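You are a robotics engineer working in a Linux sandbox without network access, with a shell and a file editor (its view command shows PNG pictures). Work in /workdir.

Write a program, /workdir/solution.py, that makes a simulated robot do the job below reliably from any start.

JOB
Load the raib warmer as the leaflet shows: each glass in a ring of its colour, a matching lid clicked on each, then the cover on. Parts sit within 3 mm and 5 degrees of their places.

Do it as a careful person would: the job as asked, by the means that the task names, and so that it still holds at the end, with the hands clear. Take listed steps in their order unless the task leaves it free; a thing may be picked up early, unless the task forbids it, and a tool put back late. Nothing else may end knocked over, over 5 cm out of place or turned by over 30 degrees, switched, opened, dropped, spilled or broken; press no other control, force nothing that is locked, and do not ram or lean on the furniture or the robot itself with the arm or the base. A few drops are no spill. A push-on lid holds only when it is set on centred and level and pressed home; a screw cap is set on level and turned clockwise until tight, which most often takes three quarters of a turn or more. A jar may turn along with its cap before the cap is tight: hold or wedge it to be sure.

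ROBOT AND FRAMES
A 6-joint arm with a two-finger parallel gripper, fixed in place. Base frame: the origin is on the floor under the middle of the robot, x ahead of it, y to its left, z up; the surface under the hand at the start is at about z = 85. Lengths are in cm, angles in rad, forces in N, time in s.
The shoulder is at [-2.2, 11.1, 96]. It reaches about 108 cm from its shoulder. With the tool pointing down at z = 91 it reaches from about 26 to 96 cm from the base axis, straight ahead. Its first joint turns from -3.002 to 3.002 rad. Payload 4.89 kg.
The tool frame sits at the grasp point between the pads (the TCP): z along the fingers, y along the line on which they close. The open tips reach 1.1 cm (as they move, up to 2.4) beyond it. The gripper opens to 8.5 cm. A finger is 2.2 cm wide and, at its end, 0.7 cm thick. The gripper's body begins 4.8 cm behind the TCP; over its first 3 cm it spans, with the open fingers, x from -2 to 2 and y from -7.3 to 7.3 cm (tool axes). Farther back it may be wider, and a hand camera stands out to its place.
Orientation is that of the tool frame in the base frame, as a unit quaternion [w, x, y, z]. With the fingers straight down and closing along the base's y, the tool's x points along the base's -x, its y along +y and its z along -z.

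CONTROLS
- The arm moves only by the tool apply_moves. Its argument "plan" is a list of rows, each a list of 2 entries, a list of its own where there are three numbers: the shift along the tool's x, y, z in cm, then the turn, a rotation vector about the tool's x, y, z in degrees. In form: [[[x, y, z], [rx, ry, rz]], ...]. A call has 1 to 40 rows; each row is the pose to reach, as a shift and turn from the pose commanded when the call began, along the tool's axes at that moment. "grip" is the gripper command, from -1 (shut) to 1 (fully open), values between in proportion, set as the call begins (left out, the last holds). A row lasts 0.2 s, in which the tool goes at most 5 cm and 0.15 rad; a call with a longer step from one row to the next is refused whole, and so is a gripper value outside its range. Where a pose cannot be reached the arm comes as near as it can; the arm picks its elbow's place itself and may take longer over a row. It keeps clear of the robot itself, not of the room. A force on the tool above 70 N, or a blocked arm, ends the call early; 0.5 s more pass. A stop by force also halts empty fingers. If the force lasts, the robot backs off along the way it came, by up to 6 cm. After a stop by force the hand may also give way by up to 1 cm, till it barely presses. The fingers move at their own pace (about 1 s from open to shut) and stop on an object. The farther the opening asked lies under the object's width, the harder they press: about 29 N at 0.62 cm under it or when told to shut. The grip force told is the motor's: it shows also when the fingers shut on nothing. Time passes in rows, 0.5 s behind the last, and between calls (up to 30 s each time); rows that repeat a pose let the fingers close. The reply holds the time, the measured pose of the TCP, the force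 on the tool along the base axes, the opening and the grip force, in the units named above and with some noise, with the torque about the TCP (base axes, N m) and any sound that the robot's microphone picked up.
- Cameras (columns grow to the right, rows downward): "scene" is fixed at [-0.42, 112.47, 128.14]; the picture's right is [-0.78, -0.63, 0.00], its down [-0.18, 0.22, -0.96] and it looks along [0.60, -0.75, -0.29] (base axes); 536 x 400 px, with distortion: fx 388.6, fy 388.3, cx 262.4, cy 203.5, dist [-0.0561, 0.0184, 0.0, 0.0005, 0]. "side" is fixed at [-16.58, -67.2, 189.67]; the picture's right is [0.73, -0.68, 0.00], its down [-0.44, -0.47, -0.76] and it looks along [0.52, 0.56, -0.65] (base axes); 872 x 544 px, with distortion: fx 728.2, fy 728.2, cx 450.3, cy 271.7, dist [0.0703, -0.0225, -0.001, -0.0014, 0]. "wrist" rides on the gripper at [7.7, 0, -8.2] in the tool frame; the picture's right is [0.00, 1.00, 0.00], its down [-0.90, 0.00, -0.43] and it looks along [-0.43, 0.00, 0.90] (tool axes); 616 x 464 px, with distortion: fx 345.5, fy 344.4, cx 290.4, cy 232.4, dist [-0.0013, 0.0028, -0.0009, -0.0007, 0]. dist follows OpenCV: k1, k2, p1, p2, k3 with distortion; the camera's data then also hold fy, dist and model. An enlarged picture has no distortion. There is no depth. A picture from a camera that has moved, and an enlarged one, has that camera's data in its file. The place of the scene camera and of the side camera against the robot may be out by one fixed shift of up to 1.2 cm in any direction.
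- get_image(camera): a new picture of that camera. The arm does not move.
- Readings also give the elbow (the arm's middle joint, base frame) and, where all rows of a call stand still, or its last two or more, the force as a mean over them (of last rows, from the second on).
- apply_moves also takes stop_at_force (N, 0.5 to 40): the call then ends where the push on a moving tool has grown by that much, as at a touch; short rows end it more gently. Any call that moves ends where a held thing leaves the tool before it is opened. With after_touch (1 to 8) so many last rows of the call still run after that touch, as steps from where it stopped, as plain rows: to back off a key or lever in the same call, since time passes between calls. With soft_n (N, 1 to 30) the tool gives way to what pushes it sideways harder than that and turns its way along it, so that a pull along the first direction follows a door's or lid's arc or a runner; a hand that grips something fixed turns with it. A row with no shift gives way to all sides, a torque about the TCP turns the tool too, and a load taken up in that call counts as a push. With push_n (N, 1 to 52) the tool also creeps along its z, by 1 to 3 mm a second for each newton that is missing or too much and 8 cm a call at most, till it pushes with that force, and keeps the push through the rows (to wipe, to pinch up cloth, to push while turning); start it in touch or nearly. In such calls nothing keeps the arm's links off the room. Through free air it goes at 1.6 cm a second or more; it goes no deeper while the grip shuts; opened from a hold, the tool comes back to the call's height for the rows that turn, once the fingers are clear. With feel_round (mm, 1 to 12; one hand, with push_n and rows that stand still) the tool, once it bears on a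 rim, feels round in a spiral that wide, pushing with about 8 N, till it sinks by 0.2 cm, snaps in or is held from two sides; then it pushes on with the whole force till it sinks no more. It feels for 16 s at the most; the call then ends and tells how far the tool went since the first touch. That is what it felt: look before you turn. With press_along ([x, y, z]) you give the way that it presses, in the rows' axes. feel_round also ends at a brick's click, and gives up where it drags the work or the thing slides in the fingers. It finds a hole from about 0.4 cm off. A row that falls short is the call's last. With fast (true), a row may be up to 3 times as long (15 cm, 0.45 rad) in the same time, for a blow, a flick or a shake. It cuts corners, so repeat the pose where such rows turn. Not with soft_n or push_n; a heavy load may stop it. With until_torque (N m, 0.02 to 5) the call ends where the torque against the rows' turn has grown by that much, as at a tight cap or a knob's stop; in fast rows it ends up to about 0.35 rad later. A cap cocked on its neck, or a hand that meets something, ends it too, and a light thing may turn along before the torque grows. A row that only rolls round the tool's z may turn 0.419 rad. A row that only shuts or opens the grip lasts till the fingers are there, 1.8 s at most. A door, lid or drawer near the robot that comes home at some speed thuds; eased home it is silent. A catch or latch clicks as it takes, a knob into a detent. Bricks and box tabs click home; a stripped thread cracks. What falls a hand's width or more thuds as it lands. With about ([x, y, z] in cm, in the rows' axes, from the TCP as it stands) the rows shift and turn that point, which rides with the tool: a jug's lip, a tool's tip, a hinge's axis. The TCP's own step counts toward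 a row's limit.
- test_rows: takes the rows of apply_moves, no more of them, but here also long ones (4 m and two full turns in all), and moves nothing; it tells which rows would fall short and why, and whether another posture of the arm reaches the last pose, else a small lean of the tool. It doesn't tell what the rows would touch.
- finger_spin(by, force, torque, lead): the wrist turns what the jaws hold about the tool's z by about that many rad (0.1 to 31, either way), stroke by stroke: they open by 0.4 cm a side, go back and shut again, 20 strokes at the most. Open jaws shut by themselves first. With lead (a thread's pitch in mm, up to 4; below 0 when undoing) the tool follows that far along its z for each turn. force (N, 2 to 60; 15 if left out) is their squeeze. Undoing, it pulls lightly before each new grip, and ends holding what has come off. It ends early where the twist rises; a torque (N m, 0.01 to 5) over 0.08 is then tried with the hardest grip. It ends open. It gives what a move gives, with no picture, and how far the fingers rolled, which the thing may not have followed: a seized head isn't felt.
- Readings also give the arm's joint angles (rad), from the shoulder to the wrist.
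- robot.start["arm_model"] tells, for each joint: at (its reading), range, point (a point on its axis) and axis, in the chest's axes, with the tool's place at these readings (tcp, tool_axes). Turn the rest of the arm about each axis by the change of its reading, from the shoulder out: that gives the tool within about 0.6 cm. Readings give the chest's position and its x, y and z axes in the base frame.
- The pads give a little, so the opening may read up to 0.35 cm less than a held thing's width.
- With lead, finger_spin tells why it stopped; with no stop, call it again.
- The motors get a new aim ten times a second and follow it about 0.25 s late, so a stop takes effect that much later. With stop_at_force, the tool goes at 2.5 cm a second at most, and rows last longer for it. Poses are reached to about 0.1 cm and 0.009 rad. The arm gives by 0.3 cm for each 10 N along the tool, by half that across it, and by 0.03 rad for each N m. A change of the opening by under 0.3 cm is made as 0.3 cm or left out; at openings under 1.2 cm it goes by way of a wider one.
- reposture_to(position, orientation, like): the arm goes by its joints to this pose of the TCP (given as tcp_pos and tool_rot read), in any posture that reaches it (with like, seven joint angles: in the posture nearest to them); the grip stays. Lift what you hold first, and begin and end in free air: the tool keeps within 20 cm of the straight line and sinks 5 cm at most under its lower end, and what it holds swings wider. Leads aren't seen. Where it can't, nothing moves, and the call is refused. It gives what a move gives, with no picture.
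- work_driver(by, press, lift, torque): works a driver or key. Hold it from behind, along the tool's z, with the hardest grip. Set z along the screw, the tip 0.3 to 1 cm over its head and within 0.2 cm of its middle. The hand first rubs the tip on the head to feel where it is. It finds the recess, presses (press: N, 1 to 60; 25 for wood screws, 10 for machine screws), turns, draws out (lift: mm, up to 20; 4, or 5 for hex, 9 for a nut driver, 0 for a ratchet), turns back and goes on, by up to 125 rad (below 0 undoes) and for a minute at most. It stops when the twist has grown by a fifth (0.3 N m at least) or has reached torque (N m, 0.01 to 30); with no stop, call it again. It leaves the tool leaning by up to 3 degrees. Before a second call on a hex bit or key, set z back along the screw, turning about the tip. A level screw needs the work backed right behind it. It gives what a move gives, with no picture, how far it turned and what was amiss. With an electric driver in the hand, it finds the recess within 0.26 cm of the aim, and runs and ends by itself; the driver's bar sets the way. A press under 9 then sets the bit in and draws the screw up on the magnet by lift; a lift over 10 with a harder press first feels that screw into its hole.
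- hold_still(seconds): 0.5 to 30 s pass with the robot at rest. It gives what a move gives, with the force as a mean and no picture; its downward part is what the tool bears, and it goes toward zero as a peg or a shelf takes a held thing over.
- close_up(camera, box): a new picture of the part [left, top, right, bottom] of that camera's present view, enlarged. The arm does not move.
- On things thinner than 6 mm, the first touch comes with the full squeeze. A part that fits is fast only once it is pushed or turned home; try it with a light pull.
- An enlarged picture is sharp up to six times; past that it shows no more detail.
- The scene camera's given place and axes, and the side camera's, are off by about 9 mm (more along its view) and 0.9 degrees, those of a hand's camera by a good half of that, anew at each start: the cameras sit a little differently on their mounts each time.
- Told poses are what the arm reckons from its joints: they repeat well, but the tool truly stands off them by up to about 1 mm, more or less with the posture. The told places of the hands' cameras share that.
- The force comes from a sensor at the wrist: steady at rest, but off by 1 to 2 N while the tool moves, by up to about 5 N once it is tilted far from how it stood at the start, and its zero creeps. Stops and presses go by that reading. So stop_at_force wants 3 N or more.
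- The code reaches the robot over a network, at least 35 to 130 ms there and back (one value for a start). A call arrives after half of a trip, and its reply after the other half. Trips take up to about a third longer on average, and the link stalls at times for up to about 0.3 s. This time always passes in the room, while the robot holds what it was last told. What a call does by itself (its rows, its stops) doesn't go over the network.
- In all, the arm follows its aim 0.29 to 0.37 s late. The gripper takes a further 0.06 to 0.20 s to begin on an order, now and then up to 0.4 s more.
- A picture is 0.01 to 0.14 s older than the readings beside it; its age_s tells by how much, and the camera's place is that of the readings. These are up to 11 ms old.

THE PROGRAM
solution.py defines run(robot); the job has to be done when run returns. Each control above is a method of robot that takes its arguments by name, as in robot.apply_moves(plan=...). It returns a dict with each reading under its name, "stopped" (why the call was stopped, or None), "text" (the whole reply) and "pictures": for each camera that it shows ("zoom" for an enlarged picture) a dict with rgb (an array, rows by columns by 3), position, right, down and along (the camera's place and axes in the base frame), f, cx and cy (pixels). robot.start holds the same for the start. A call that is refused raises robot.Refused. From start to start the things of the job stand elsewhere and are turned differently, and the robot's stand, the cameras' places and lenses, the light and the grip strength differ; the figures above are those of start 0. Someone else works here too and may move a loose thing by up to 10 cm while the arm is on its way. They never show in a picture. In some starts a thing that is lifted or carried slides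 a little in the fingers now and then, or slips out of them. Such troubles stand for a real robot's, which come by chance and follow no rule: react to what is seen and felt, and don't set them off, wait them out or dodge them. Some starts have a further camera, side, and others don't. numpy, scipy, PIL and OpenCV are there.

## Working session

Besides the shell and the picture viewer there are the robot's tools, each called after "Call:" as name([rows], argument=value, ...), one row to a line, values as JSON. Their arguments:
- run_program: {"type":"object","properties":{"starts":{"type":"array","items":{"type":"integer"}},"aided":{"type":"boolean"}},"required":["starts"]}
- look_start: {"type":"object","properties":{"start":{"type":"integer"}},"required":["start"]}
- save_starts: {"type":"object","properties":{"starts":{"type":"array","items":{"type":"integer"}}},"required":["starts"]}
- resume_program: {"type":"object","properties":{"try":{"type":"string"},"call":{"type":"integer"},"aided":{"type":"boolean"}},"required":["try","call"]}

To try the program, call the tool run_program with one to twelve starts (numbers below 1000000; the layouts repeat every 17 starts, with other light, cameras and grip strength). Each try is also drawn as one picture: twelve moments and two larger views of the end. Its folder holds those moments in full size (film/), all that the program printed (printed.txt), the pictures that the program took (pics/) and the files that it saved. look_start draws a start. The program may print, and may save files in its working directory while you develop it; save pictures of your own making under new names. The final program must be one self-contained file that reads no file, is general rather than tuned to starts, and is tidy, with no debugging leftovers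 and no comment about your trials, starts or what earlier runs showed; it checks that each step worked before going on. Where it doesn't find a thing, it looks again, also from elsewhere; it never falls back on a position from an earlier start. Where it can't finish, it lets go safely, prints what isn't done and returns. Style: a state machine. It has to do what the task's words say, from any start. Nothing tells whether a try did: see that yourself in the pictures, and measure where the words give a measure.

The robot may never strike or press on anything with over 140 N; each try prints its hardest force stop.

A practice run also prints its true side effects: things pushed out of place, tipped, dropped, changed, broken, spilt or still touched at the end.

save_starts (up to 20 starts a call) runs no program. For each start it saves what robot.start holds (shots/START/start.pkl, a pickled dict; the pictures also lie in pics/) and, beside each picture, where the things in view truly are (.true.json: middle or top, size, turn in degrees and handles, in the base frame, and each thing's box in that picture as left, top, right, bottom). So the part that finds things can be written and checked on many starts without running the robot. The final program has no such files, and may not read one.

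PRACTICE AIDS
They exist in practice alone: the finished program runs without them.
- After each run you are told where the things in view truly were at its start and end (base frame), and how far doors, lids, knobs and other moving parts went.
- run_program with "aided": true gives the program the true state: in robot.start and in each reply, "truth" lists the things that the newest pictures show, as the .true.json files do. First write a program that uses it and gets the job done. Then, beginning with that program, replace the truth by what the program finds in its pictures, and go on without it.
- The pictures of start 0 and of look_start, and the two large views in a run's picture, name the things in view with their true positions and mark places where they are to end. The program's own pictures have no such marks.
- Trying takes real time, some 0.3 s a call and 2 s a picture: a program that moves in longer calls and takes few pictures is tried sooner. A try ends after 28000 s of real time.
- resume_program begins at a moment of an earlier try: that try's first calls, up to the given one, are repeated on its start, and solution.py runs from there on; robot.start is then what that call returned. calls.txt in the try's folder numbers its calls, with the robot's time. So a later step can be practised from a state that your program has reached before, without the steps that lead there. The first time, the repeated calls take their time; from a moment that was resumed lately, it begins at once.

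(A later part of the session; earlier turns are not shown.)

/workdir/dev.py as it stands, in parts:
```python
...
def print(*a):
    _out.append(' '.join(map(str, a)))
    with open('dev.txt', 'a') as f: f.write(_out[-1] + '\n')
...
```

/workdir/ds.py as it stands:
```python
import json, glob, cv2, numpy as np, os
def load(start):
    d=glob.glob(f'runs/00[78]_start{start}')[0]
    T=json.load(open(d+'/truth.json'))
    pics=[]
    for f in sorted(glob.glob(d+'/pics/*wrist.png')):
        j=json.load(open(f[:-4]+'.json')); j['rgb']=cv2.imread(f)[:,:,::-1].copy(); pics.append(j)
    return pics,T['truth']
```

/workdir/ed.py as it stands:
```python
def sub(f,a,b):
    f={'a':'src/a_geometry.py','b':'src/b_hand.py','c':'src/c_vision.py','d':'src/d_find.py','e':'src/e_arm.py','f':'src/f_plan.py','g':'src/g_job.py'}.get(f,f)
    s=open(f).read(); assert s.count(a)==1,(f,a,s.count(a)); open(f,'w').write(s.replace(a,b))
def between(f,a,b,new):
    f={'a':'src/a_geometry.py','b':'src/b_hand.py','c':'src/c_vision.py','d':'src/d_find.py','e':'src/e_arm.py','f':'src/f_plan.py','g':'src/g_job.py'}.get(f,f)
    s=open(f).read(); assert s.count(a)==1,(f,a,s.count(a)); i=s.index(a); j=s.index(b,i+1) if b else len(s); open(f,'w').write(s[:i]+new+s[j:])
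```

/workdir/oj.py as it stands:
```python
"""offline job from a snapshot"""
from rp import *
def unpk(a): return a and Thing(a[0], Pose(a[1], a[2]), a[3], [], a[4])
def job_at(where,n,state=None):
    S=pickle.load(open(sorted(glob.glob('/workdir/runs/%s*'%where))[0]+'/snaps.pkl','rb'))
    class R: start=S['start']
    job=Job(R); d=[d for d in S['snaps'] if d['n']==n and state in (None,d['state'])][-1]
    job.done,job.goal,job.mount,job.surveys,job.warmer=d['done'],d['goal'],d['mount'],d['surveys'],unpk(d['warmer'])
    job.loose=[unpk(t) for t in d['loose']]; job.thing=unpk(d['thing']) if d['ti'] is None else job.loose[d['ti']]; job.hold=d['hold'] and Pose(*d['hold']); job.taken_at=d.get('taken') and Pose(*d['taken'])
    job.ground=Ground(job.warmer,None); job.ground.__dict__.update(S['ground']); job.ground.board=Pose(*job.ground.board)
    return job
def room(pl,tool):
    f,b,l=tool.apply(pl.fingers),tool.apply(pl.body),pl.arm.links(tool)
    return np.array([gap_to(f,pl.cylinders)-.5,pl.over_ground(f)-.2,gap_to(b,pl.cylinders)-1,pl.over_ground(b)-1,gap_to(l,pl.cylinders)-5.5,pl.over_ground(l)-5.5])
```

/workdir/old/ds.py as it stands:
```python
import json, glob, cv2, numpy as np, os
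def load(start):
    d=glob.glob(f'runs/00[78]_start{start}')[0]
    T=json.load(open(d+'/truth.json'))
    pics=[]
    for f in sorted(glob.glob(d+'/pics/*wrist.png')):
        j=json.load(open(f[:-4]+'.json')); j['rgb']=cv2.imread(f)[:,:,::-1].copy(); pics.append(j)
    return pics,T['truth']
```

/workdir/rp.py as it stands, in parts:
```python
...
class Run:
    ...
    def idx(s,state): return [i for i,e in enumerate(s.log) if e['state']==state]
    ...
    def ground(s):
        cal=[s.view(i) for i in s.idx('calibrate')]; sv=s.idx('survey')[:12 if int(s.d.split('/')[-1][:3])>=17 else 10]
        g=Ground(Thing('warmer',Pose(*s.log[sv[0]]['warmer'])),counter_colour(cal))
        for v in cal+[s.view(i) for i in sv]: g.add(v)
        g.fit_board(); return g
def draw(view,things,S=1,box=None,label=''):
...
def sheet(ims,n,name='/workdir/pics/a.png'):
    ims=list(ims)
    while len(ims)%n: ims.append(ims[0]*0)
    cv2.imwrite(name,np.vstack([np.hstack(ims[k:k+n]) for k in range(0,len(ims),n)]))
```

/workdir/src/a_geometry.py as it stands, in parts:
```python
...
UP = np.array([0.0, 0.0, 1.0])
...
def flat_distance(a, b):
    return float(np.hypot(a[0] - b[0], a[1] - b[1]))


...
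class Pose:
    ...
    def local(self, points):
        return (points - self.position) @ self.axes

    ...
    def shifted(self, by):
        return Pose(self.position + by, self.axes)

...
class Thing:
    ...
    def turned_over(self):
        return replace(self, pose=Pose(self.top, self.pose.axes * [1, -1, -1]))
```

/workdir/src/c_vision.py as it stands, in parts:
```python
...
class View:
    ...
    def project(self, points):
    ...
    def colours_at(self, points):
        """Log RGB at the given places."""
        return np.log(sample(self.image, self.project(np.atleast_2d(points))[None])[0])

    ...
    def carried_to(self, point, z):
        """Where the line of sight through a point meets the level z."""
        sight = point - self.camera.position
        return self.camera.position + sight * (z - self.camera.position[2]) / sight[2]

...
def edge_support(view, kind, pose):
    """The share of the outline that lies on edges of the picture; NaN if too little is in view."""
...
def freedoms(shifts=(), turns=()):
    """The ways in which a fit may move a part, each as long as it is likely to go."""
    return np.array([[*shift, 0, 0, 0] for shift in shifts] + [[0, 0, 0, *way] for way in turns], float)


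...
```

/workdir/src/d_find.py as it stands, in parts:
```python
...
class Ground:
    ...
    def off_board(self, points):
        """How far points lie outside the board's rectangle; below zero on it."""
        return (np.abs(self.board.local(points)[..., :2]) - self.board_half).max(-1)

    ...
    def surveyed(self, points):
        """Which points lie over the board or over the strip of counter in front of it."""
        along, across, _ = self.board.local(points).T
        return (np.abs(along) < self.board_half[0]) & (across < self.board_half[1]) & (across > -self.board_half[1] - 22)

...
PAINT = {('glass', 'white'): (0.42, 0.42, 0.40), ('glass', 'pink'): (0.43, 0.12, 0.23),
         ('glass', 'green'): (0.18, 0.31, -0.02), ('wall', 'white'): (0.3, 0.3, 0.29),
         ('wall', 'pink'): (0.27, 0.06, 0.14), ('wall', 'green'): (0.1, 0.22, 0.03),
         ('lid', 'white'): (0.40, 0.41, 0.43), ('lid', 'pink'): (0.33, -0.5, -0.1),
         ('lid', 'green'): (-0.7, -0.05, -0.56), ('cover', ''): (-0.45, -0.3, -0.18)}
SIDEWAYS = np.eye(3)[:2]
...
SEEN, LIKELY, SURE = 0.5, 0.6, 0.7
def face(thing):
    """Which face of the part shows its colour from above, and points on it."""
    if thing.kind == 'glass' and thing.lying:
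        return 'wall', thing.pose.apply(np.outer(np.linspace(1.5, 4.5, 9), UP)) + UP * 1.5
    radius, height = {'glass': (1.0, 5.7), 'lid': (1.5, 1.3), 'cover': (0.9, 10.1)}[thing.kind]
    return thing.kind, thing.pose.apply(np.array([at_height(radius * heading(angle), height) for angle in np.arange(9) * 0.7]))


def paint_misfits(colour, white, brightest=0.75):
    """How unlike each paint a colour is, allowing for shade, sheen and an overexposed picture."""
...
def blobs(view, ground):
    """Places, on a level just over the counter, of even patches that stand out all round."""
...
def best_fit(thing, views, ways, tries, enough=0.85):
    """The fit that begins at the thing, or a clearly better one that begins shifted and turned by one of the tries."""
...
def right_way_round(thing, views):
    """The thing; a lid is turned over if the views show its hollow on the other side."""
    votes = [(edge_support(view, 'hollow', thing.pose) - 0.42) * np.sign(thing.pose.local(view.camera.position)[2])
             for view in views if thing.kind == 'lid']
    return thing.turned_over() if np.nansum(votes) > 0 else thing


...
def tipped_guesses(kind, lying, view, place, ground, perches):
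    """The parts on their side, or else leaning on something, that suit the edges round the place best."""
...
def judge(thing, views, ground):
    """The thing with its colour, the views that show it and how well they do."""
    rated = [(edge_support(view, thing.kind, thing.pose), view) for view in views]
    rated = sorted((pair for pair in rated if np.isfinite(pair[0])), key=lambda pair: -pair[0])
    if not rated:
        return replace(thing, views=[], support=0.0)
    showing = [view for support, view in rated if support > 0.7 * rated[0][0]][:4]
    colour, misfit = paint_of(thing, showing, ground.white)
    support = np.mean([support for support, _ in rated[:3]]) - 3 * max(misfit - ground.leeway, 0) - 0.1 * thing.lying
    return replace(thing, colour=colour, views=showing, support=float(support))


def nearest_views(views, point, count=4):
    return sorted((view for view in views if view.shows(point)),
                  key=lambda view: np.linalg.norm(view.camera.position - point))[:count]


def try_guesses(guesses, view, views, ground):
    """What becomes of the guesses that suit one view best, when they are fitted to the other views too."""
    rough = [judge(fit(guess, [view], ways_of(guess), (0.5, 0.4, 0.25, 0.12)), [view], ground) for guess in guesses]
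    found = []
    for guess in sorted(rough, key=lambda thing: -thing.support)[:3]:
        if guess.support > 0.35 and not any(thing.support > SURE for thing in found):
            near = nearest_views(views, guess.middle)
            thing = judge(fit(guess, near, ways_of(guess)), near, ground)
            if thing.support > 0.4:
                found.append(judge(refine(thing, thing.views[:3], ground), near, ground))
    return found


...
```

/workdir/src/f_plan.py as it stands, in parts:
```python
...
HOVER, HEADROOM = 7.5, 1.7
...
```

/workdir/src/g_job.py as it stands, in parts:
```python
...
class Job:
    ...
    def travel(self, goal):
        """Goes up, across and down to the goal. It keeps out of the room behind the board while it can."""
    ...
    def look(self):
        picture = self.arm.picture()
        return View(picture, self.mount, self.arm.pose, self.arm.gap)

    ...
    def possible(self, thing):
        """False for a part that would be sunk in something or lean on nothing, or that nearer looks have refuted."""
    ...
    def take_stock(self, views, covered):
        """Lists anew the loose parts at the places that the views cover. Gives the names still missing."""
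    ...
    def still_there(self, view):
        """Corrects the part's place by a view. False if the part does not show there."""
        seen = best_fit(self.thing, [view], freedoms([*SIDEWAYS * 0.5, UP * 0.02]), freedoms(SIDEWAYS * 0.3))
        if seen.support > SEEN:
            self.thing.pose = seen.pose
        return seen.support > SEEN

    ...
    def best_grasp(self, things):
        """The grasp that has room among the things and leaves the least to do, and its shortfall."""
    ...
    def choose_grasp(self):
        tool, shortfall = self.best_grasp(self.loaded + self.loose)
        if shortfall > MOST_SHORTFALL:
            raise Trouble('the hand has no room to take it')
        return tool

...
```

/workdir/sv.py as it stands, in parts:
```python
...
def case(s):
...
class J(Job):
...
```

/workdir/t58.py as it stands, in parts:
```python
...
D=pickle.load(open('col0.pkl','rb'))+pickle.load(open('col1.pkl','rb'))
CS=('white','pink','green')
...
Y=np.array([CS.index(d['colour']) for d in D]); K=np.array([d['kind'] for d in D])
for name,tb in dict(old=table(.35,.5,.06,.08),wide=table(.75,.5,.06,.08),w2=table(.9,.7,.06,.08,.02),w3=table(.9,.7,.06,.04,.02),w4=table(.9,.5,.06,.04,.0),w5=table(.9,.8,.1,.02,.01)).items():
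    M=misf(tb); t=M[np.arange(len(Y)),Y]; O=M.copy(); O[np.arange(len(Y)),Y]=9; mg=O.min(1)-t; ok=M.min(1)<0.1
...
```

View /workdir/pics/a.png

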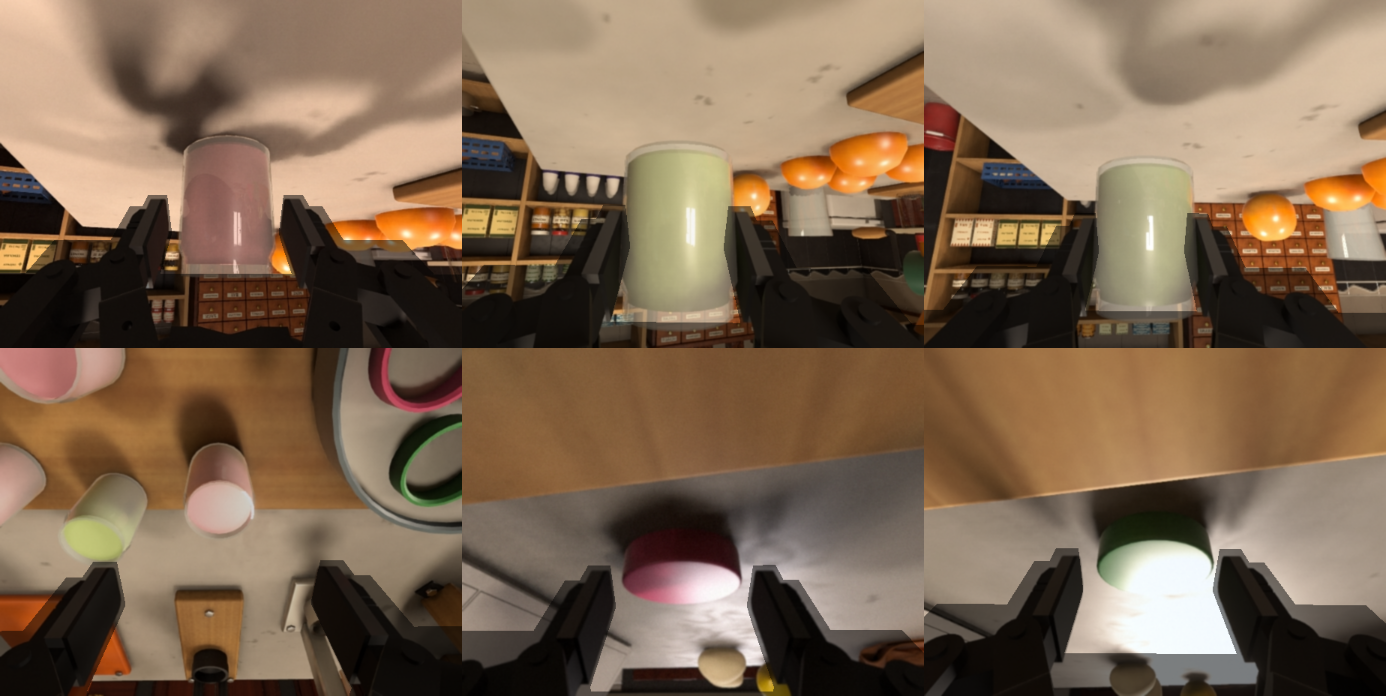

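```bash
cd /workdir && cat > e1.py <<'EOF'
from ed import *
between('d','def paint_misfits(','def blobs(','''def paint_misfits(colour, white):
    """How unlike each paint a colour is, allowing for shade, sheen and overexposure, which sets in sooner near the corners."""
    ranges = np.arange(-0.9, 0.75, 0.05), np.arange(0, 0.5, 0.06), np.arange(0, 0.16, 0.05)
    gain, sheen, sooner = (values.reshape(-1, 1) for values in np.meshgrid(*ranges))
    unlikely = (0.06 * np.abs(gain) + 0.08 * sheen + 0.1 * sooner)[:, 0]
    misfits = {}
    for key, paint in PAINT.items():
        shown = np.minimum(white + gain + np.log((1 - sheen) * np.exp(paint) + sheen * 1.3), np.log(263) - sooner)
        misfits[key] = np.min(np.linalg.norm(shown - colour, axis=1) + unlikely)
    return misfits


def paint_of(thing, views, white):
    """The colour's name that suits the thing best in these views, and its misfit.

    The views' misfits add up, so that those in which glare makes all paints alike have little say.
    """
    shown, points = face(thing)
    colours = [view.colours_at(points) for view in views]
    rated = [paint_misfits(np.nanmedian(c, axis=0), white) for c in colours if np.isfinite(c[:, 0]).sum() > 3]
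    if not rated:
        return '', np.inf
    misfits = {colour: [each[kind, colour] for each in rated] for kind, colour in PAINT if kind == shown}
    colour = min(misfits, key=lambda colour: np.minimum(misfits[colour], 0.22).sum())
    return colour, np.median(misfits[colour])


''')
between('g','    def still_there(self, view):','    def best_grasp(','''    def still_there(self, view):
        """Corrects the part's place by a view. False if the part does not show there, or has another colour after all."""
        thing = self.thing
        seen = best_fit(thing, [view], freedoms([*SIDEWAYS * 0.5, UP * 0.02]), freedoms(SIDEWAYS * 0.3))
        if seen.support < SEEN:
            return False
        thing.pose, thing.views = seen.pose, thing.views and thing.views + [view]
        return not thing.views or paint_of(thing, thing.views, self.ground.white)[0] == thing.colour

    def approach(self):
        """Brings the hand over the part, and makes sure of its place, its colour and which side is up."""
        thing = self.thing
        self.travel(self.choose_grasp().shifted(UP * HOVER))
        view = self.look()
        if not self.still_there(view):
            return self.relocate
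        if thing.tilt == 0 and right_way_round(thing, [view]) is not thing:
            thing.pose = thing.turned_over().pose
            return self.study
        return self.grip

''')
EOF
python3 e1.py; cat > t61.py <<'EOF'
from oj import *
r=Run('025_start169')
job=job_at('025_start169',42,'relocate'); V=[r.view(i) for i in r.idx('relocate')[:3]]; job.doubted=[job.thing]
t0=time.time(); print(job.take_stock(V,lambda p:flat_distance(p,job.thing.middle)<20),time.time()-t0)
for t in job.loose: print(t.name,'%.2f'%t.support,t.middle,np.degrees(t.tilt).round())
EOF
python3 t61.py; L=$(ls runs | grep -E "^(017|018|024|025)" | grep -v 024_start159); (python3 sv.py $(echo "$L" | awk 'NR%2') > o1.txt & python3 sv.py $(echo "$L" | awk 'NR%2==0') > o2.txt; wait); cat o1.txt o2.txt | grep -v "tilt \(8[0-9]\|9[0-9]\)/90" | tr '\n' '|' | sed 's/|0/\n0/g'
```

```text
Counter() 7.3699400424957275
green glass 0.90 [ 59.15 -16.92  89.35] 0.0
pink glass 0.84 [ 66.05 -17.48  89.35] 0.0
green glass 0.84 [67.33 -9.01 89.35] 0.0
pink glass 0.84 [69.73 -0.16 89.35] 0.0
green lid 0.77 [47.52 -3.92 86.9 ] 0.0
pink glass 0.71 [58.19 -6.9  89.35] 0.0
white glass 0.70 [53.57 -0.59 89.35] 0.0
green lid 0.94 [ 47.5  -22.08  86.9 ] 0.0
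green lid 0.94 [66.43 69.75 85.7 ] 0.0
white lid 0.92 [50.88 63.17 86.9 ] 0.0
pink lid 0.92 [ 42.96 -11.71  85.7 ] 0.0
pink lid 0.90 [67.27 58.39 86.9 ] 0.0
pink lid 0.87 [ 54.69 -25.01  86.9 ] 0.0
green glass 0.79 [ 69.75 -25.14  89.35] 0.0
cover 0.78 [59.17 41.92 91.3 ] 0.0
017_start121 t 9.6
017_start123 t 12.8
017_start125 t 15.0
017_start127 t 10.2
017_start130 t 8.7
017_start132 t 13.3|     cover s0.70 n4 e[-0.06 -0.05  0.05] tilt 0/0 dir 0
018_start138 t 24.3|     MISS green lid [68.3, 64.0, 86.7] tilt 26
018_start140 t 8.8
018_start142 t 18.7
018_start145 t 10.8
018_start147 t 7.3
018_start150 t 13.3
024_start155 t 11.9
024_start157 t 10.2|     cover s0.68 n4 e[-0.06 -0.02  0.05] tilt 0/0 dir 0
024_start160 t 8.7
024_start162 t 8.4
024_start164 t 9.5
024_start167 t 79.3
025_start166 t 15.1|     cover s0.67 n4 e[-0.03 -0.05  0.05] tilt 0/0 dir 0
025_start169 t 9.5
025_start171 t 7.2
025_start173 t 10.0
025_start175 t 7.5
025_start177 t 10.6|     green lid s0.76 n2 e[ 0.1   0.05 -0.39] tilt 17/20 dir 168
017_start122 t 7.5
017_start124 t 14.2|     cover s0.69 n4 e[ 0.03 -0.09  0.05] tilt 0/0 dir 0
017_start126 t 66.2|     white glass s0.69 n4 e[-0.01  0.    0.  ] tilt 0/0 dir 0|     cover s0.69 n4 e[-0.03  0.03  0.05] tilt 0/0 dir 0
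017_start129 t 10.1
017_start131 t 11.6
017_start133 t 15.7
018_start139 t 10.1
018_start141 t 20.1|     cover s0.69 n2 e[ 0.07 -0.12 -0.25] tilt 1/0 dir -15
018_start143 t 9.6|     green lid s0.77 n2 e[ 0.13  0.06 -0.43] tilt 18/20 dir 168
018_start146 t 12.0|     cover s0.69 n3 e[ 0.01 -0.02  0.05] tilt 0/0 dir 0
018_start149 t 9.6
018_start151 t 7.4
024_start156 t 8.4
024_start158 t 7.2
024_start161 t 10.6
024_start163 t 17.3|     cover s0.60 n4 e[-0.08 -0.05  0.05] tilt 0/0 dir 0|     pink lid s0.86 n4 e[ 0.02  0.04 -0.11] tilt 19/25 dir 178
024_start166 t 13.9|     cover s0.68 n4 e[-0.02 -0.06  0.05] tilt 0/0 dir 0
025_start159 t 16.5|     MISS white glass [66.6, 8.0, 89.3] tilt 0|     FALSE white glass s0.81 n1 [103.7 -47.4  87.4] tilt 88
025_start168 t 21.1
025_start170 t 10.5
025_start172 t 9.9
025_start174 t 7.7
025_start176 t 12.9|
```

```bash
cd /workdir && sed -n 17,30p runs/025_start159/dev.txt | cut -c1-200; grep -n "" runs/025_start159/calls.txt | sed -n 40,46p | cut -c1-250; cat > t62.py <<'EOF'
from sv import *
ims=[]
V,g,W,T=case('025_start159'); j=J(g,W); j.take_stock(V,lambda p:g.off_board(p)<28)
t=[t for t in j.loose if t.name=='white glass'][0]; print(g.off_board(t.middle),g.board.local(t.middle),g.board_half,[edge_support(v,t.kind,t.pose) for v in V])
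ims.append(draw(t.views[0],[t]))
ims.append(cv2.resize(cv2.imread(sorted(glob.glob('runs/025_start159/pics/000_scene.png'))[0]),(616,464)))
V,g,W,T=case('018_start138'); j=J(g,W); j.take_stock(V,lambda p:g.off_board(p)<28)
for t in j.loose: print(t.name,'%.2f'%t.support,t.middle,np.degrees(t.tilt).round())
p=np.array([68.3,64,86.7])
for v in nearest_views(V,p,4):
    q=v.project(p); ims.append(draw(v,[],4,[q[0]-77,q[1]-58,154,116])); print(np.exp(v.colours_at(p+UP*.5)),{k:round(float(m),2) for k,m in paint_misfits(v.colours_at(p+UP*.5)[0],g.white).items() if k[0]=='lid'})
sheet(ims,3)
EOF
python3 t62.py
```

```text
      green glass s0.78 [75.94  1.42 89.42] tilt 0
      pink glass s0.74 [ 51.14 -18.2   88.04] tilt 90
   ~ 43 [ 97.32 -38.7  102.17] F [-1.0, 2.4, -0.4] gap 8.55 ['stopped in row 5: ']
TROUBLE in study call 43 the arm was stopped (stopped in row 5: the force on the tool changed by as much as was asked; the commanded pose now lies on the row's line, as far along as the tool got)
white glass: the arm was stopped (stopped in row 5: the force on the tool changed by as much as was asked; the commanded pose now lies on the row's line, as far along as the tool got)
recover [43] 0.0s 
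   warmer True s0.86 moved [-0. -0.  0.] err [-0.04  0.16  0.12] tilt 0/0
follow_warmer [45] 0.1s 
survey [51] 34.7s 
      white lid s0.99 [61.21 75.05 86.41] tilt 18
      green lid s0.97 [57.69  9.11 86.75] tilt 0
      green lid s0.97 [60.02 -8.42 86.78] tilt 1
      green lid s0.96 [68.77 72.43 86.97] tilt 0
      pink lid s0.90 [77.25 68.68 86.97] tilt 0
40:40 65.2 s get_image
41:41 84.3 s apply_moves
42:42 87.9 s apply_moves
43:43 96.4 s apply_moves
44:44 97.2 s apply_moves
45:45 98.1 s apply_moves
46:46 103.2 s apply_moves
27.016989553878147 [74.14 34.57  2.29] [47.12 11.88] [nan, nan, nan, nan, nan, nan, nan, nan, nan, nan, nan, 0.9059582872637387]
pink lid 0.92 [77.26 58.53 86.85] 0.0
green lid 0.88 [ 58.47 -11.47  86.85] 0.0
pink glass 0.86 [69.1  -8.98 89.3 ] 0.0
white glass 0.86 [69.13 -0.99 89.3 ] 0.0
green lid 0.85 [60.92 -0.87 86.85] 0.0
green glass 0.84 [77.28 -8.99 89.3 ] 0.0
pink lid 0.84 [ 66.98 -25.65  86.85] 0.0
white lid 0.84 [60.92 58.56 86.85] 0.0
green glass 0.84 [ 87.41 -24.76  87.13] 89.0
pink glass 0.83 [77.29 -2.18 89.3 ] 0.0
pink glass 0.82 [ 77.26 -16.99  89.3 ] 0.0
pink lid 0.82 [ 57.96 -24.76  86.85] 0.0
green glass 0.81 [ 69.39 -15.46  89.3 ] 0.0
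cover 0.75 [69.13 42.04 91.25] 0.0
[[152.44 207.32 152.05]] {('lid', 'white'): 0.32, ('lid', 'pink'): 0.52, ('lid', 'green'): 0.19}
[[257.3  254.08 255.19]] {('lid', 'white'): 0.06, ('lid', 'pink'): 0.1, ('lid', 'green'): 0.21}
[[122.58 221.72 128.8 ]] {('lid', 'white'): 0.52, ('lid', 'pink'): 0.79, ('lid', 'green'): 0.17}
[[142.33 229.12 145.48]] {('lid', 'white'): 0.43, ('lid', 'pink'): 0.63, ('lid', 'green'): 0.17}
```

View /workdir/pics/a.png

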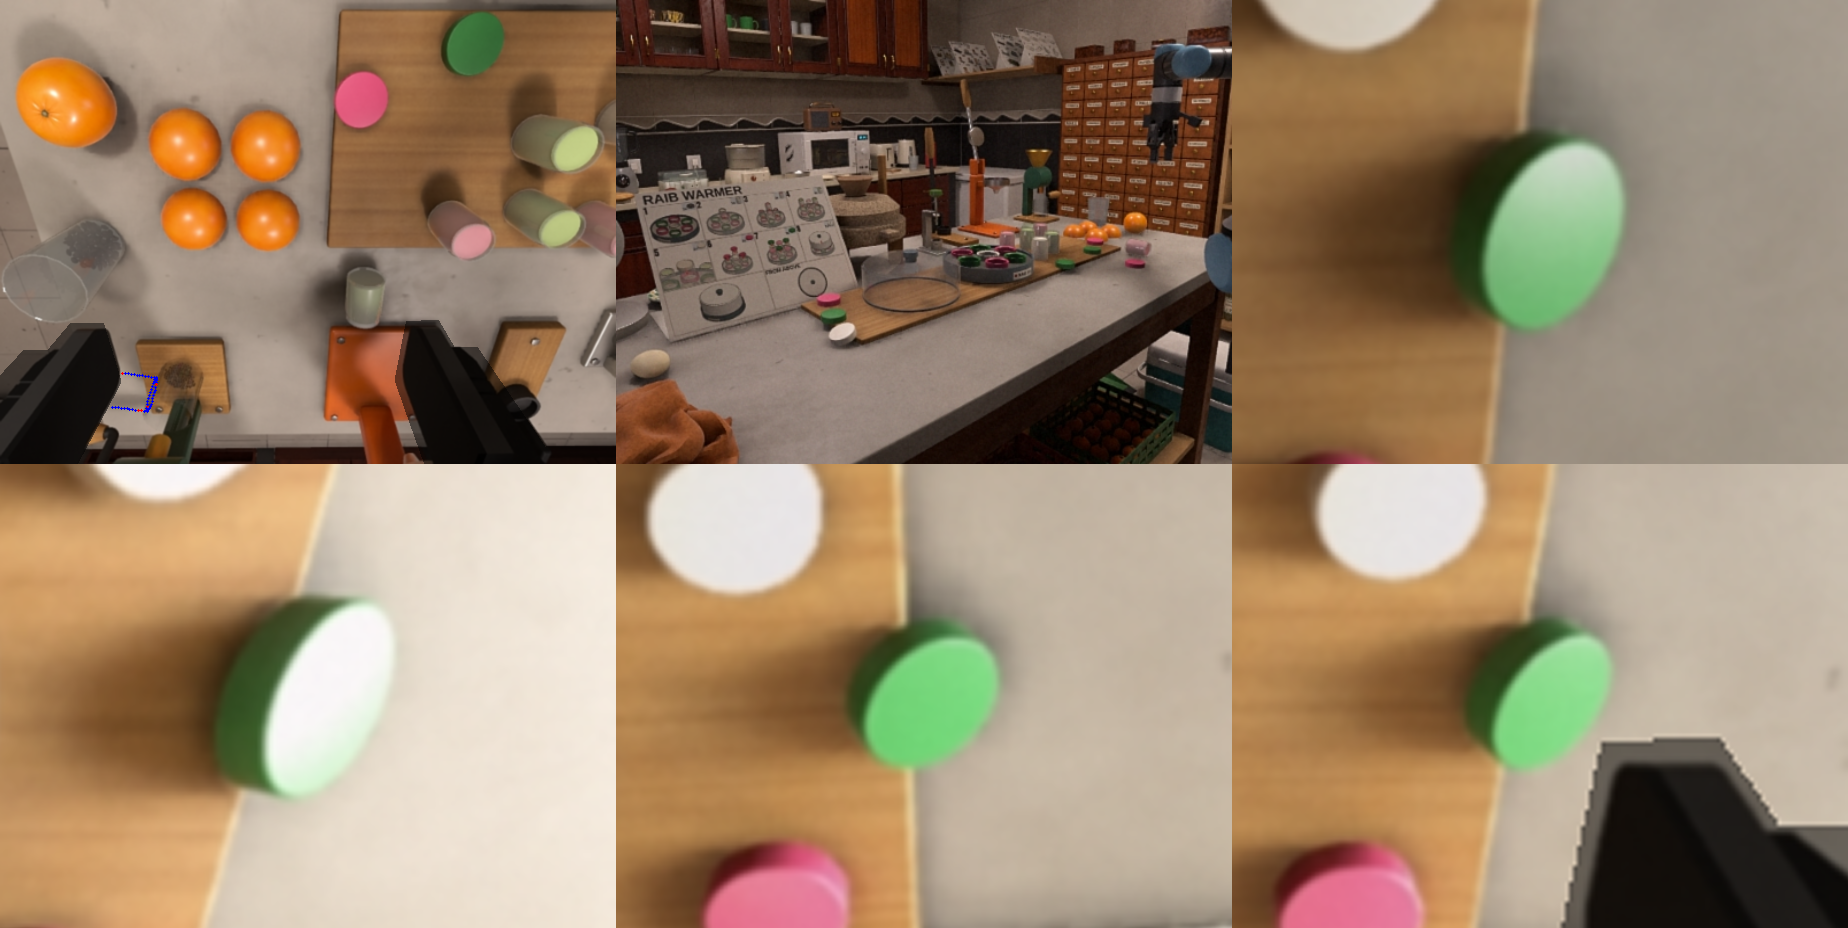

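```bash
cd /workdir && cat > e1.py <<'EOF'
from ed import *
sub('d','''    misfits = {colour: [each[kind, colour] for each in rated] for kind, colour in PAINT if kind == shown}
    colour = min(misfits, key=lambda colour: np.minimum(misfits[colour], 0.22).sum())
    return colour, np.median(misfits[colour])
''','''    names = [colour for kind, colour in PAINT if kind == shown]
    misfits = np.array([[each[shown, name] for each in rated] for name in names])
    best = np.minimum(misfits - misfits.min(0), 0.15).sum(1).argmin()
    return names[best], np.median(misfits[best])
''')
sub('d','''    support = np.mean([support for support, _ in rated[:3]]) - 3 * max(misfit - ground.leeway, 0) - 0.1 * thing.lying
    return replace(thing, colour=colour, views=showing, support=float(support))
''','''    astray = 0 if ground.surveyed(thing.middle) else max(ground.off_board(thing.middle) - 8, 0)
    doubt = 3 * max(misfit - ground.leeway, 0) + 0.1 * thing.lying + 0.08 * (len(rated) == 1 < len(views)) + 0.01 * astray
    return replace(thing, colour=colour, views=showing, support=float(np.mean([pair[0] for pair in rated[:3]]) - doubt))
''')
EOF
python3 e1.py; grep -n "def nearest_views" -A4 src/d_find.py
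```

```text
267:def nearest_views(views, point, count=4):
268-    return sorted((view for view in views if view.shows(point)),
269-                  key=lambda view: np.linalg.norm(view.camera.position - point))[:count]
270-
271-
```

```bash
cd /workdir && cat > e1.py <<'EOF'
from ed import *
sub('d','0.08 * (len(rated) == 1 < len(views))','0.08 * (len(rated) == 1)')
sub('d','if guess.support > 0.35 and','if guess.support > 0.27 and')
sub('d','''    """The thing with its colour, the views that show it and how well they do."""''','''    """The thing with its colour, the views that show it and how well they do, less what speaks against it."""''')
EOF
python3 e1.py; L=$(ls runs | grep -E "^(017|018|024|025)" | grep -v 024_start159); (python3 sv.py $(echo "$L" | awk 'NR%2') > o1.txt & python3 sv.py $(echo "$L" | awk 'NR%2==0') > o2.txt; wait); cat o1.txt o2.txt | grep -v "s0.[7-9].*tilt \(8[0-9]\|9[0-9]\)/90" | tr '\n' '|' | sed 's/|0/\n0/g' | grep "|"; python3 t61.py | head -8
```

```text
017_start132 t 11.2|     cover s0.70 n4 e[-0.06 -0.05  0.05] tilt 0/0 dir 0
018_start138 t 18.3|     MISS green lid [68.3, 64.0, 86.7] tilt 26
024_start157 t 9.1|     cover s0.68 n4 e[-0.06 -0.02  0.05] tilt 0/0 dir 0
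024_start167 t 58.4|     pink glass s0.59 n2 e[ 0.35  0.18 -0.25] tilt 90/90 dir 16
025_start166 t 10.5|     cover s0.67 n4 e[-0.03 -0.05  0.05] tilt 0/0 dir 0
025_start177 t 6.5|     green lid s0.76 n2 e[ 0.1   0.05 -0.39] tilt 17/20 dir 168
017_start124 t 11.6|     cover s0.69 n4 e[ 0.03 -0.09  0.05] tilt 0/0 dir 0
017_start126 t 49.1|     white glass s0.69 n4 e[-0.01  0.    0.  ] tilt 0/0 dir 0|     cover s0.69 n4 e[-0.03  0.03  0.05] tilt 0/0 dir 0
018_start141 t 14.8|     cover s0.69 n2 e[ 0.07 -0.12 -0.25] tilt 1/0 dir -15
018_start143 t 8.1|     green lid s0.77 n2 e[ 0.13  0.06 -0.43] tilt 18/20 dir 168
018_start146 t 10.5|     cover s0.69 n3 e[ 0.01 -0.02  0.05] tilt 0/0 dir 0
024_start163 t 13.9|     cover s0.60 n4 e[-0.08 -0.05  0.05] tilt 0/0 dir 0|     pink lid s0.86 n4 e[ 0.02  0.04 -0.11] tilt 19/25 dir 178
024_start166 t 11.8|     cover s0.68 n4 e[-0.02 -0.06  0.05] tilt 0/0 dir 0
025_start176 t 8.6|
Counter() 5.036852836608887
green glass 0.90 [ 59.15 -16.92  89.35] 0.0
pink glass 0.84 [ 66.05 -17.48  89.35] 0.0
green glass 0.84 [67.33 -9.01 89.35] 0.0
pink glass 0.84 [69.73 -0.16 89.35] 0.0
green lid 0.77 [47.52 -3.92 86.9 ] 0.0
pink glass 0.71 [58.19 -6.9  89.35] 0.0
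white glass 0.70 [53.57 -0.59 89.35] 0.0
```

```bash
cd /workdir && cat > t63.py <<'EOF'
from sv import *
V,g,W,T=case('018_start138'); j=J(g,W); print(np.exp(g.white))
p=np.array([68.3,64,86.7])
for v in V:
    for s,pl,c in blobs(v,g):
        if flat_distance(v.carried_to(pl,87),p)<3:
            m=paint_misfits(c,g.white); print('blob %.1f'%s,np.exp(c),{k[1]:round(float(x),2) for k,x in m.items() if k[0]=='lid'})
            G=tipped_guesses('lid',False,v,pl,g,())
            for t in try_guesses(filter(j.possible,G),v,V,g): print('   ',t.name,'%.2f'%t.support,t.middle,np.degrees(t.tilt),paint_of(t,t.views,g.white),j.possible(t))
EOF
python3 t63.py
```

```text
[162.05 143.21 122.07]
blob 14.3 [122.77 222.49 128.65] {'white': 0.52, 'pink': 0.79, 'green': 0.17}
    green lid 0.62 [68.32 64.   86.55] 27.064262334712026 ('green', np.float64(0.18401346633470017)) True
blob 5.6 [129.04 196.62 130.63] {'white': 0.4, 'pink': 0.68, 'green': 0.18}
    green lid 0.62 [68.32 64.   86.55] 27.066997676991175 ('green', np.float64(0.184055108986148)) True
blob 9.8 [139.5  228.04 143.19] {'white': 0.44, 'pink': 0.65, 'green': 0.18}
    green lid 0.62 [68.32 64.   86.55] 27.063528465472665 ('green', np.float64(0.184055108986148)) True
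blob 1.6 [257.91 254.56 255.47] {'white': 0.06, 'pink': 0.1, 'green': 0.21}
    green lid 0.62 [68.32 64.   86.55] 27.064410010591182 ('green', np.float64(0.1840855417285181)) True
blob 2.6 [43.73 56.29 26.71] {'white': 1.37, 'pink': 1.05, 'green': 0.3}
    green lid 0.62 [68.32 64.   86.55] 27.067004187403402 ('green', np.float64(0.18405871068890656)) True
blob 4.0 [167.99 234.15 167.7 ] {'white': 0.33, 'pink': 0.46, 'green': 0.18}
    green lid 0.62 [68.32 64.   86.55] 27.068318771011903 ('green', np.float64(0.184055108986148)) True
```

```bash
cd /workdir && cat > t64.py <<'EOF'
exec(open('t58.py').read().split('for name,tb')[0])
D.append(dict(D[0],kind='lid',colour='green',cs=np.log([[122.77,222.49,128.65]]),white=np.log([162.05,143.21,122.07])))
D.append(dict(D[-1],cs=np.log([[168,234,167.7]])))
Y=np.array([CS.index(d['colour']) for d in D]); K=np.array([d['kind'] for d in D])
C=np.array([np.nanmedian(d['cs'],0) for d in D])
ranges=np.arange(-0.9,0.75,0.05),np.arange(0,0.5,0.06),np.arange(0,0.16,0.05)
gain,sheen,sooner=(v.reshape(-1,1) for v in np.meshgrid(*ranges)); pen=(0.06*np.abs(gain)+0.08*sheen+0.1*sooner)[:,0]
for cool in (0,.5,1,1.6):
    M=[]
    for d,c in zip(D,C):
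        w=d['white']; S=1.3*np.exp(cool*(w[1]-w))
        M.append([np.min(np.linalg.norm(np.minimum(w+gain+np.log((1-sheen)*np.exp(PAINT[d['kind'],k])+sheen*S),np.log(263)-sooner)-c,axis=1)+pen) for k in CS])
    M=np.array(M); t=M[np.arange(len(Y)),Y]; O=M.copy(); O[np.arange(len(Y)),Y]=9; mg=O.min(1)-t; ok=M.min(1)<0.12
    print(cool,t[-2:])
    for k in ('glass','lid'):
      for y in range(3):
        s=(K==k)&(Y==y); print('  ',k,CS[y],'margin',np.quantile(mg[s&ok],[0,.003,.01,.05,.25,.5]).round(3).tolist(),'misfit',np.quantile(t[s],[.5,.9,.97]).round(3).tolist())
EOF
python3 t64.py
```

```text
0 [0.17 0.18]
   glass white margin [-0.007, -0.0, 0.002, 0.009, 0.026, 0.06] misfit [0.032, 0.052, 0.063]
   glass pink margin [-0.075, -0.01, 0.004, 0.058, 0.112, 0.159] misfit [0.035, 0.067, 0.092]
   glass green margin [-0.081, -0.03, -0.021, 0.017, 0.143, 0.187] misfit [0.038, 0.067, 0.088]
   lid white margin [0.036, 0.039, 0.046, 0.049, 0.061, 0.081] misfit [0.029, 0.053, 0.078]
   lid pink margin [-0.052, 0.032, 0.132, 0.291, 0.431, 0.511] misfit [0.042, 0.07, 0.095]
   lid green margin [-0.142, 0.038, 0.143, 0.221, 0.382, 0.463] misfit [0.047, 0.078, 0.124]
0.5 [0.17 0.15]
   glass white margin [-0.008, -0.005, 0.001, 0.009, 0.025, 0.061] misfit [0.033, 0.053, 0.064]
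   glass pink margin [-0.065, -0.009, 0.008, 0.059, 0.115, 0.16] misfit [0.033, 0.066, 0.092]
   glass green margin [-0.042, -0.024, -0.015, 0.029, 0.149, 0.188] misfit [0.036, 0.062, 0.079]
   lid white margin [0.035, 0.04, 0.042, 0.047, 0.057, 0.084] misfit [0.03, 0.054, 0.078]
   lid pink margin [-0.059, 0.037, 0.136, 0.293, 0.432, 0.512] misfit [0.043, 0.073, 0.099]
   lid green margin [-0.138, 0.047, 0.142, 0.217, 0.378, 0.464] misfit [0.047, 0.08, 0.107]
1 [0.16 0.1 ]
   glass white margin [-0.008, -0.005, 0.001, 0.009, 0.026, 0.057] misfit [0.034, 0.053, 0.065]
   glass pink margin [-0.078, -0.009, 0.006, 0.057, 0.115, 0.163] misfit [0.032, 0.065, 0.093]
   glass green margin [-0.043, -0.023, -0.016, 0.029, 0.149, 0.189] misfit [0.036, 0.062, 0.079]
   lid white margin [0.037, 0.039, 0.042, 0.047, 0.057, 0.111] misfit [0.031, 0.053, 0.069]
   lid pink margin [-0.059, 0.011, 0.127, 0.292, 0.429, 0.513] misfit [0.044, 0.08, 0.111]
   lid green margin [-0.173, 0.028, 0.146, 0.213, 0.388, 0.466] misfit [0.051, 0.105, 0.133]
1.6 [0.14 0.08]
   glass white margin [-0.004, -0.002, 0.002, 0.009, 0.026, 0.058] misfit [0.035, 0.053, 0.065]
   glass pink margin [-0.089, -0.01, 0.001, 0.05, 0.115, 0.163] misfit [0.032, 0.065, 0.095]
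   glass green margin [-0.045, -0.024, -0.016, 0.022, 0.15, 0.188] misfit [0.036, 0.063, 0.08]
   lid white margin [0.029, 0.031, 0.041, 0.047, 0.07, 0.146] misfit [0.031, 0.053, 0.066]
   lid pink margin [-0.062, -0.028, 0.12, 0.279, 0.429, 0.514] misfit [0.046, 0.095, 0.122]
   lid green margin [-0.213, -0.006, 0.177, 0.266, 0.413, 0.474] misfit [0.054, 0.134, 0.173]
```

```bash
cd /workdir; ls; wc -l src/*; cat build.sh; cat src/a_geometry.py src/b_hand.py
```

```text
aims.pkl
ba0.py
base.py
build.sh
cal.pkl
cal2.pkl
col0.pkl
col1.pkl
dev.py
ds.py
e1.py
e2.py
e3.py
e4.py
e5.py
e6.py
e7.py
ed.py
ly.py
mont.py
o1.txt
o2.txt
oj.py
old
p.out
paint0.pkl
paint1.pkl
pics
rows_glass.pkl
rows_lid.pkl
rp.py
runs
shots
show.sh
solution.py
src
src_bak1
src_bak2
src_bak3
src_bak4
src_bak5
start0
summ.py
summ2.py
sv.py
t1.py
t10.py
t11.py
t12.py
t13.py
t14.py
t15.py
t16.py
t17.py
t18.py
t19.py
t2.py
t20.py
t21.py
t22.py
t23.py
t24.py
t25.py
t26.py
t27.py
t28.py
t29.py
t3.py
t30.py
t31.py
t32.py
t33.py
t34.py
t35.py
t36.py
t37.py
t38.py
t39.py
t4.py
t40.py
t41.py
t42.py
t43.py
t44.py
t45.py
t46.py
t47.py
t48.py
t49.py
t5.py
t50.py
t51.py
t52.py
t53.py
t54.py
t55.py
t56.py
t57.py
t58.py
t59.py
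t6.py
t60.py
t61.py
t62.py
t63.py
t64.py
t7.py
t8.py
t9.py
vis0.py
x004.npy
x10.npy
  132 src/a_geometry.py
   32 src/b_hand.py
  313 src/c_vision.py
  321 src/d_find.py
  133 src/e_arm.py
  115 src/f_plan.py
  588 src/g_job.py
 1634 total
#!/bin/bash
# build.sh final | dev ['extra python']
cat src/[a-g]_*.py > solution.py
if [ "$1" != final ]; then cat dev.py >> solution.py; echo "$2" >> solution.py; fi
python3 -c "import ast;ast.parse(open('solution.py').read())" && wc -l solution.py
"""Loads the raib warmer: the glasses into their rings, a lid clicked on each, then the cover.

Everything is found with the hand's camera, whose mount is first calibrated on the warmer's
rings. A state machine then fetches, sets and checks one part after another in the leaflet's
order. Lengths are in cm, angles in rad, forces in N.
"""
import copy
import re
from collections import Counter
from contextlib import suppress
from dataclasses import dataclass, field, replace

import cv2
import numpy as np
from scipy.ndimage import maximum_filter1d
from scipy.spatial.transform import Rotation

# The parts. Heights are counted from a part's foot.
SIZE = {'glass': (2.3, 6.2), 'lid': (2.5, 1.3), 'cover': (10.95, 10.1), 'warmer': (11.6, 4.6), 'lids': (9.4, 9.9)}
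KNOB_RADIUS, DOME_HEIGHT = 1.7, 7.6
WARMER_FLOOR, WARMER_RIM = 3.2, 4.0
RING_PITCH, RING_RADIUS, RING_TOP = 6.92, 2.77, 4.5
LID_SEAT, HOLLOW_RADIUS = 5.4, 2.07
BOARD_THICKNESS = 1.2
ROUGH_COUNTER = 85.0

UP = np.array([0.0, 0.0, 1.0])
DOWN = np.diag([-1.0, 1.0, -1.0])


# ---------------------------------------------------------------- geometry

def unit(v):
    return v / max(np.linalg.norm(v), 1e-9)


def turn(vector):
    """The rotation matrix of a rotation vector."""
    return cv2.Rodrigues(np.asarray(vector, float))[0]


def heading(angle):
    return np.array([np.cos(angle), np.sin(angle), 0.0])


def bearing(v):
    return float(np.arctan2(v[1], v[0]))


def angle_between(a, b):
    return float(np.arccos(np.clip(unit(a) @ unit(b), -1, 1)))


def flat_distance(a, b):
    return float(np.hypot(a[0] - b[0], a[1] - b[1]))


def at_height(point, z):
    return np.array([point[0], point[1], z])


def frame_along(axis):
    """A right-handed frame whose third column is the axis."""
    x = unit(np.cross([0.0, 1.0, 0.0] if abs(axis[1]) < 0.9 else [1.0, 0.0, 0.0], axis))
    return np.column_stack([x, np.cross(axis, x), axis])


@dataclass
class Pose:
    position: np.ndarray
    axes: np.ndarray

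    def apply(self, points):
        return points @ self.axes.T + self.position

    def local(self, points):
        return (points - self.position) @ self.axes

    def __matmul__(self, other):
        return Pose(self.apply(other.position), self.axes @ other.axes)

    def inverse(self):
        return Pose(-self.position @ self.axes, self.axes.T)

    def shifted(self, by):
        return Pose(self.position + by, self.axes)

    @property
    def axis(self):
        return self.axes[:, 2]


def name_of(kind, colour):
    return f'{colour} {kind}' if kind in ('glass', 'lid') else kind


@dataclass(eq=False)
class Thing:
    """A part. Its pose has the origin in the middle of its foot and z toward its top."""
    kind: str
    pose: Pose
    colour: str = ''
    views: list = field(default_factory=list)
    support: float = 0.0

    @property
    def name(self):
        return name_of(self.kind, self.colour)

    @property
    def middle(self):
        return self.pose.apply(UP * SIZE[self.kind][1] / 2)

    @property
    def top(self):
        return self.pose.apply(UP * SIZE[self.kind][1])

    @property
    def tilt(self):
        return angle_between(self.pose.axis, UP)

    @property
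    def lying(self):
        return 1.0 < self.tilt < 2.2

    @property
    def lowest(self):
        radius, height = SIZE[self.kind]
        return self.middle[2] - radius * np.sin(self.tilt) - height / 2 * abs(np.cos(self.tilt))

    def turned_over(self):
        return replace(self, pose=Pose(self.top, self.pose.axes * [1, -1, -1]))


# ---------------------------------------------------------------- the hand's shape

FULL_GAP = 8.5
CAMERA = np.array([7.7, 0.0, -8.2])


def tip_reach(gap):
    """How far the fingertips reach beyond the TCP at this opening."""
    return float(np.interp(gap, [2.5, 4.71, 5.53, 6.84, 8.5], [2.38, 2.13, 2.0, 1.67, 1.07]))


def hand_boxes(gap):
    """Boxes in the tool frame that enclose the hand: the fingers' come first, the camera's last."""
    tip, inner = tip_reach(gap), gap / 2
    finger = [((-1.1, 1.1), (inner, inner + 0.8), (tip - 1.0, tip)),
              ((-1.1, 1.1), (inner, inner + 1.4), (tip - 3.8, tip - 1.0)),
              ((-1.5, 1.5), (inner, inner + 3.2), (tip - 5.8, tip - 3.8))]
    mirrored = [(x, (-y[1], -y[0]), z) for x, y, z in finger]
    width = max(inner + 3.2, 6.9)
    return finger + mirrored + [((-2.0, 2.0), (-width, width), (-9.8, tip - 5.8)),
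                                ((-3.9, 3.9), (-4.3, 4.3), (-16.0, -6.6)),
                                ((-5.6, -3.9), (-1.8, 1.8), (-12.0, -7.6)),
                                ((3.9, 9.6), (-2.4, 2.4), (-12.5, -7.2))]


def box_points(box, spacing):
    """Points on the surface of a box."""
    lines = [np.linspace(low, high, max(2, int(np.ceil((high - low) / spacing)) + 1)) for low, high in box]
    grid = np.stack(np.meshgrid(*lines), -1).reshape(-1, 3)
    return grid[np.any((grid == grid.min(0)) | (grid == grid.max(0)), axis=1)]
```

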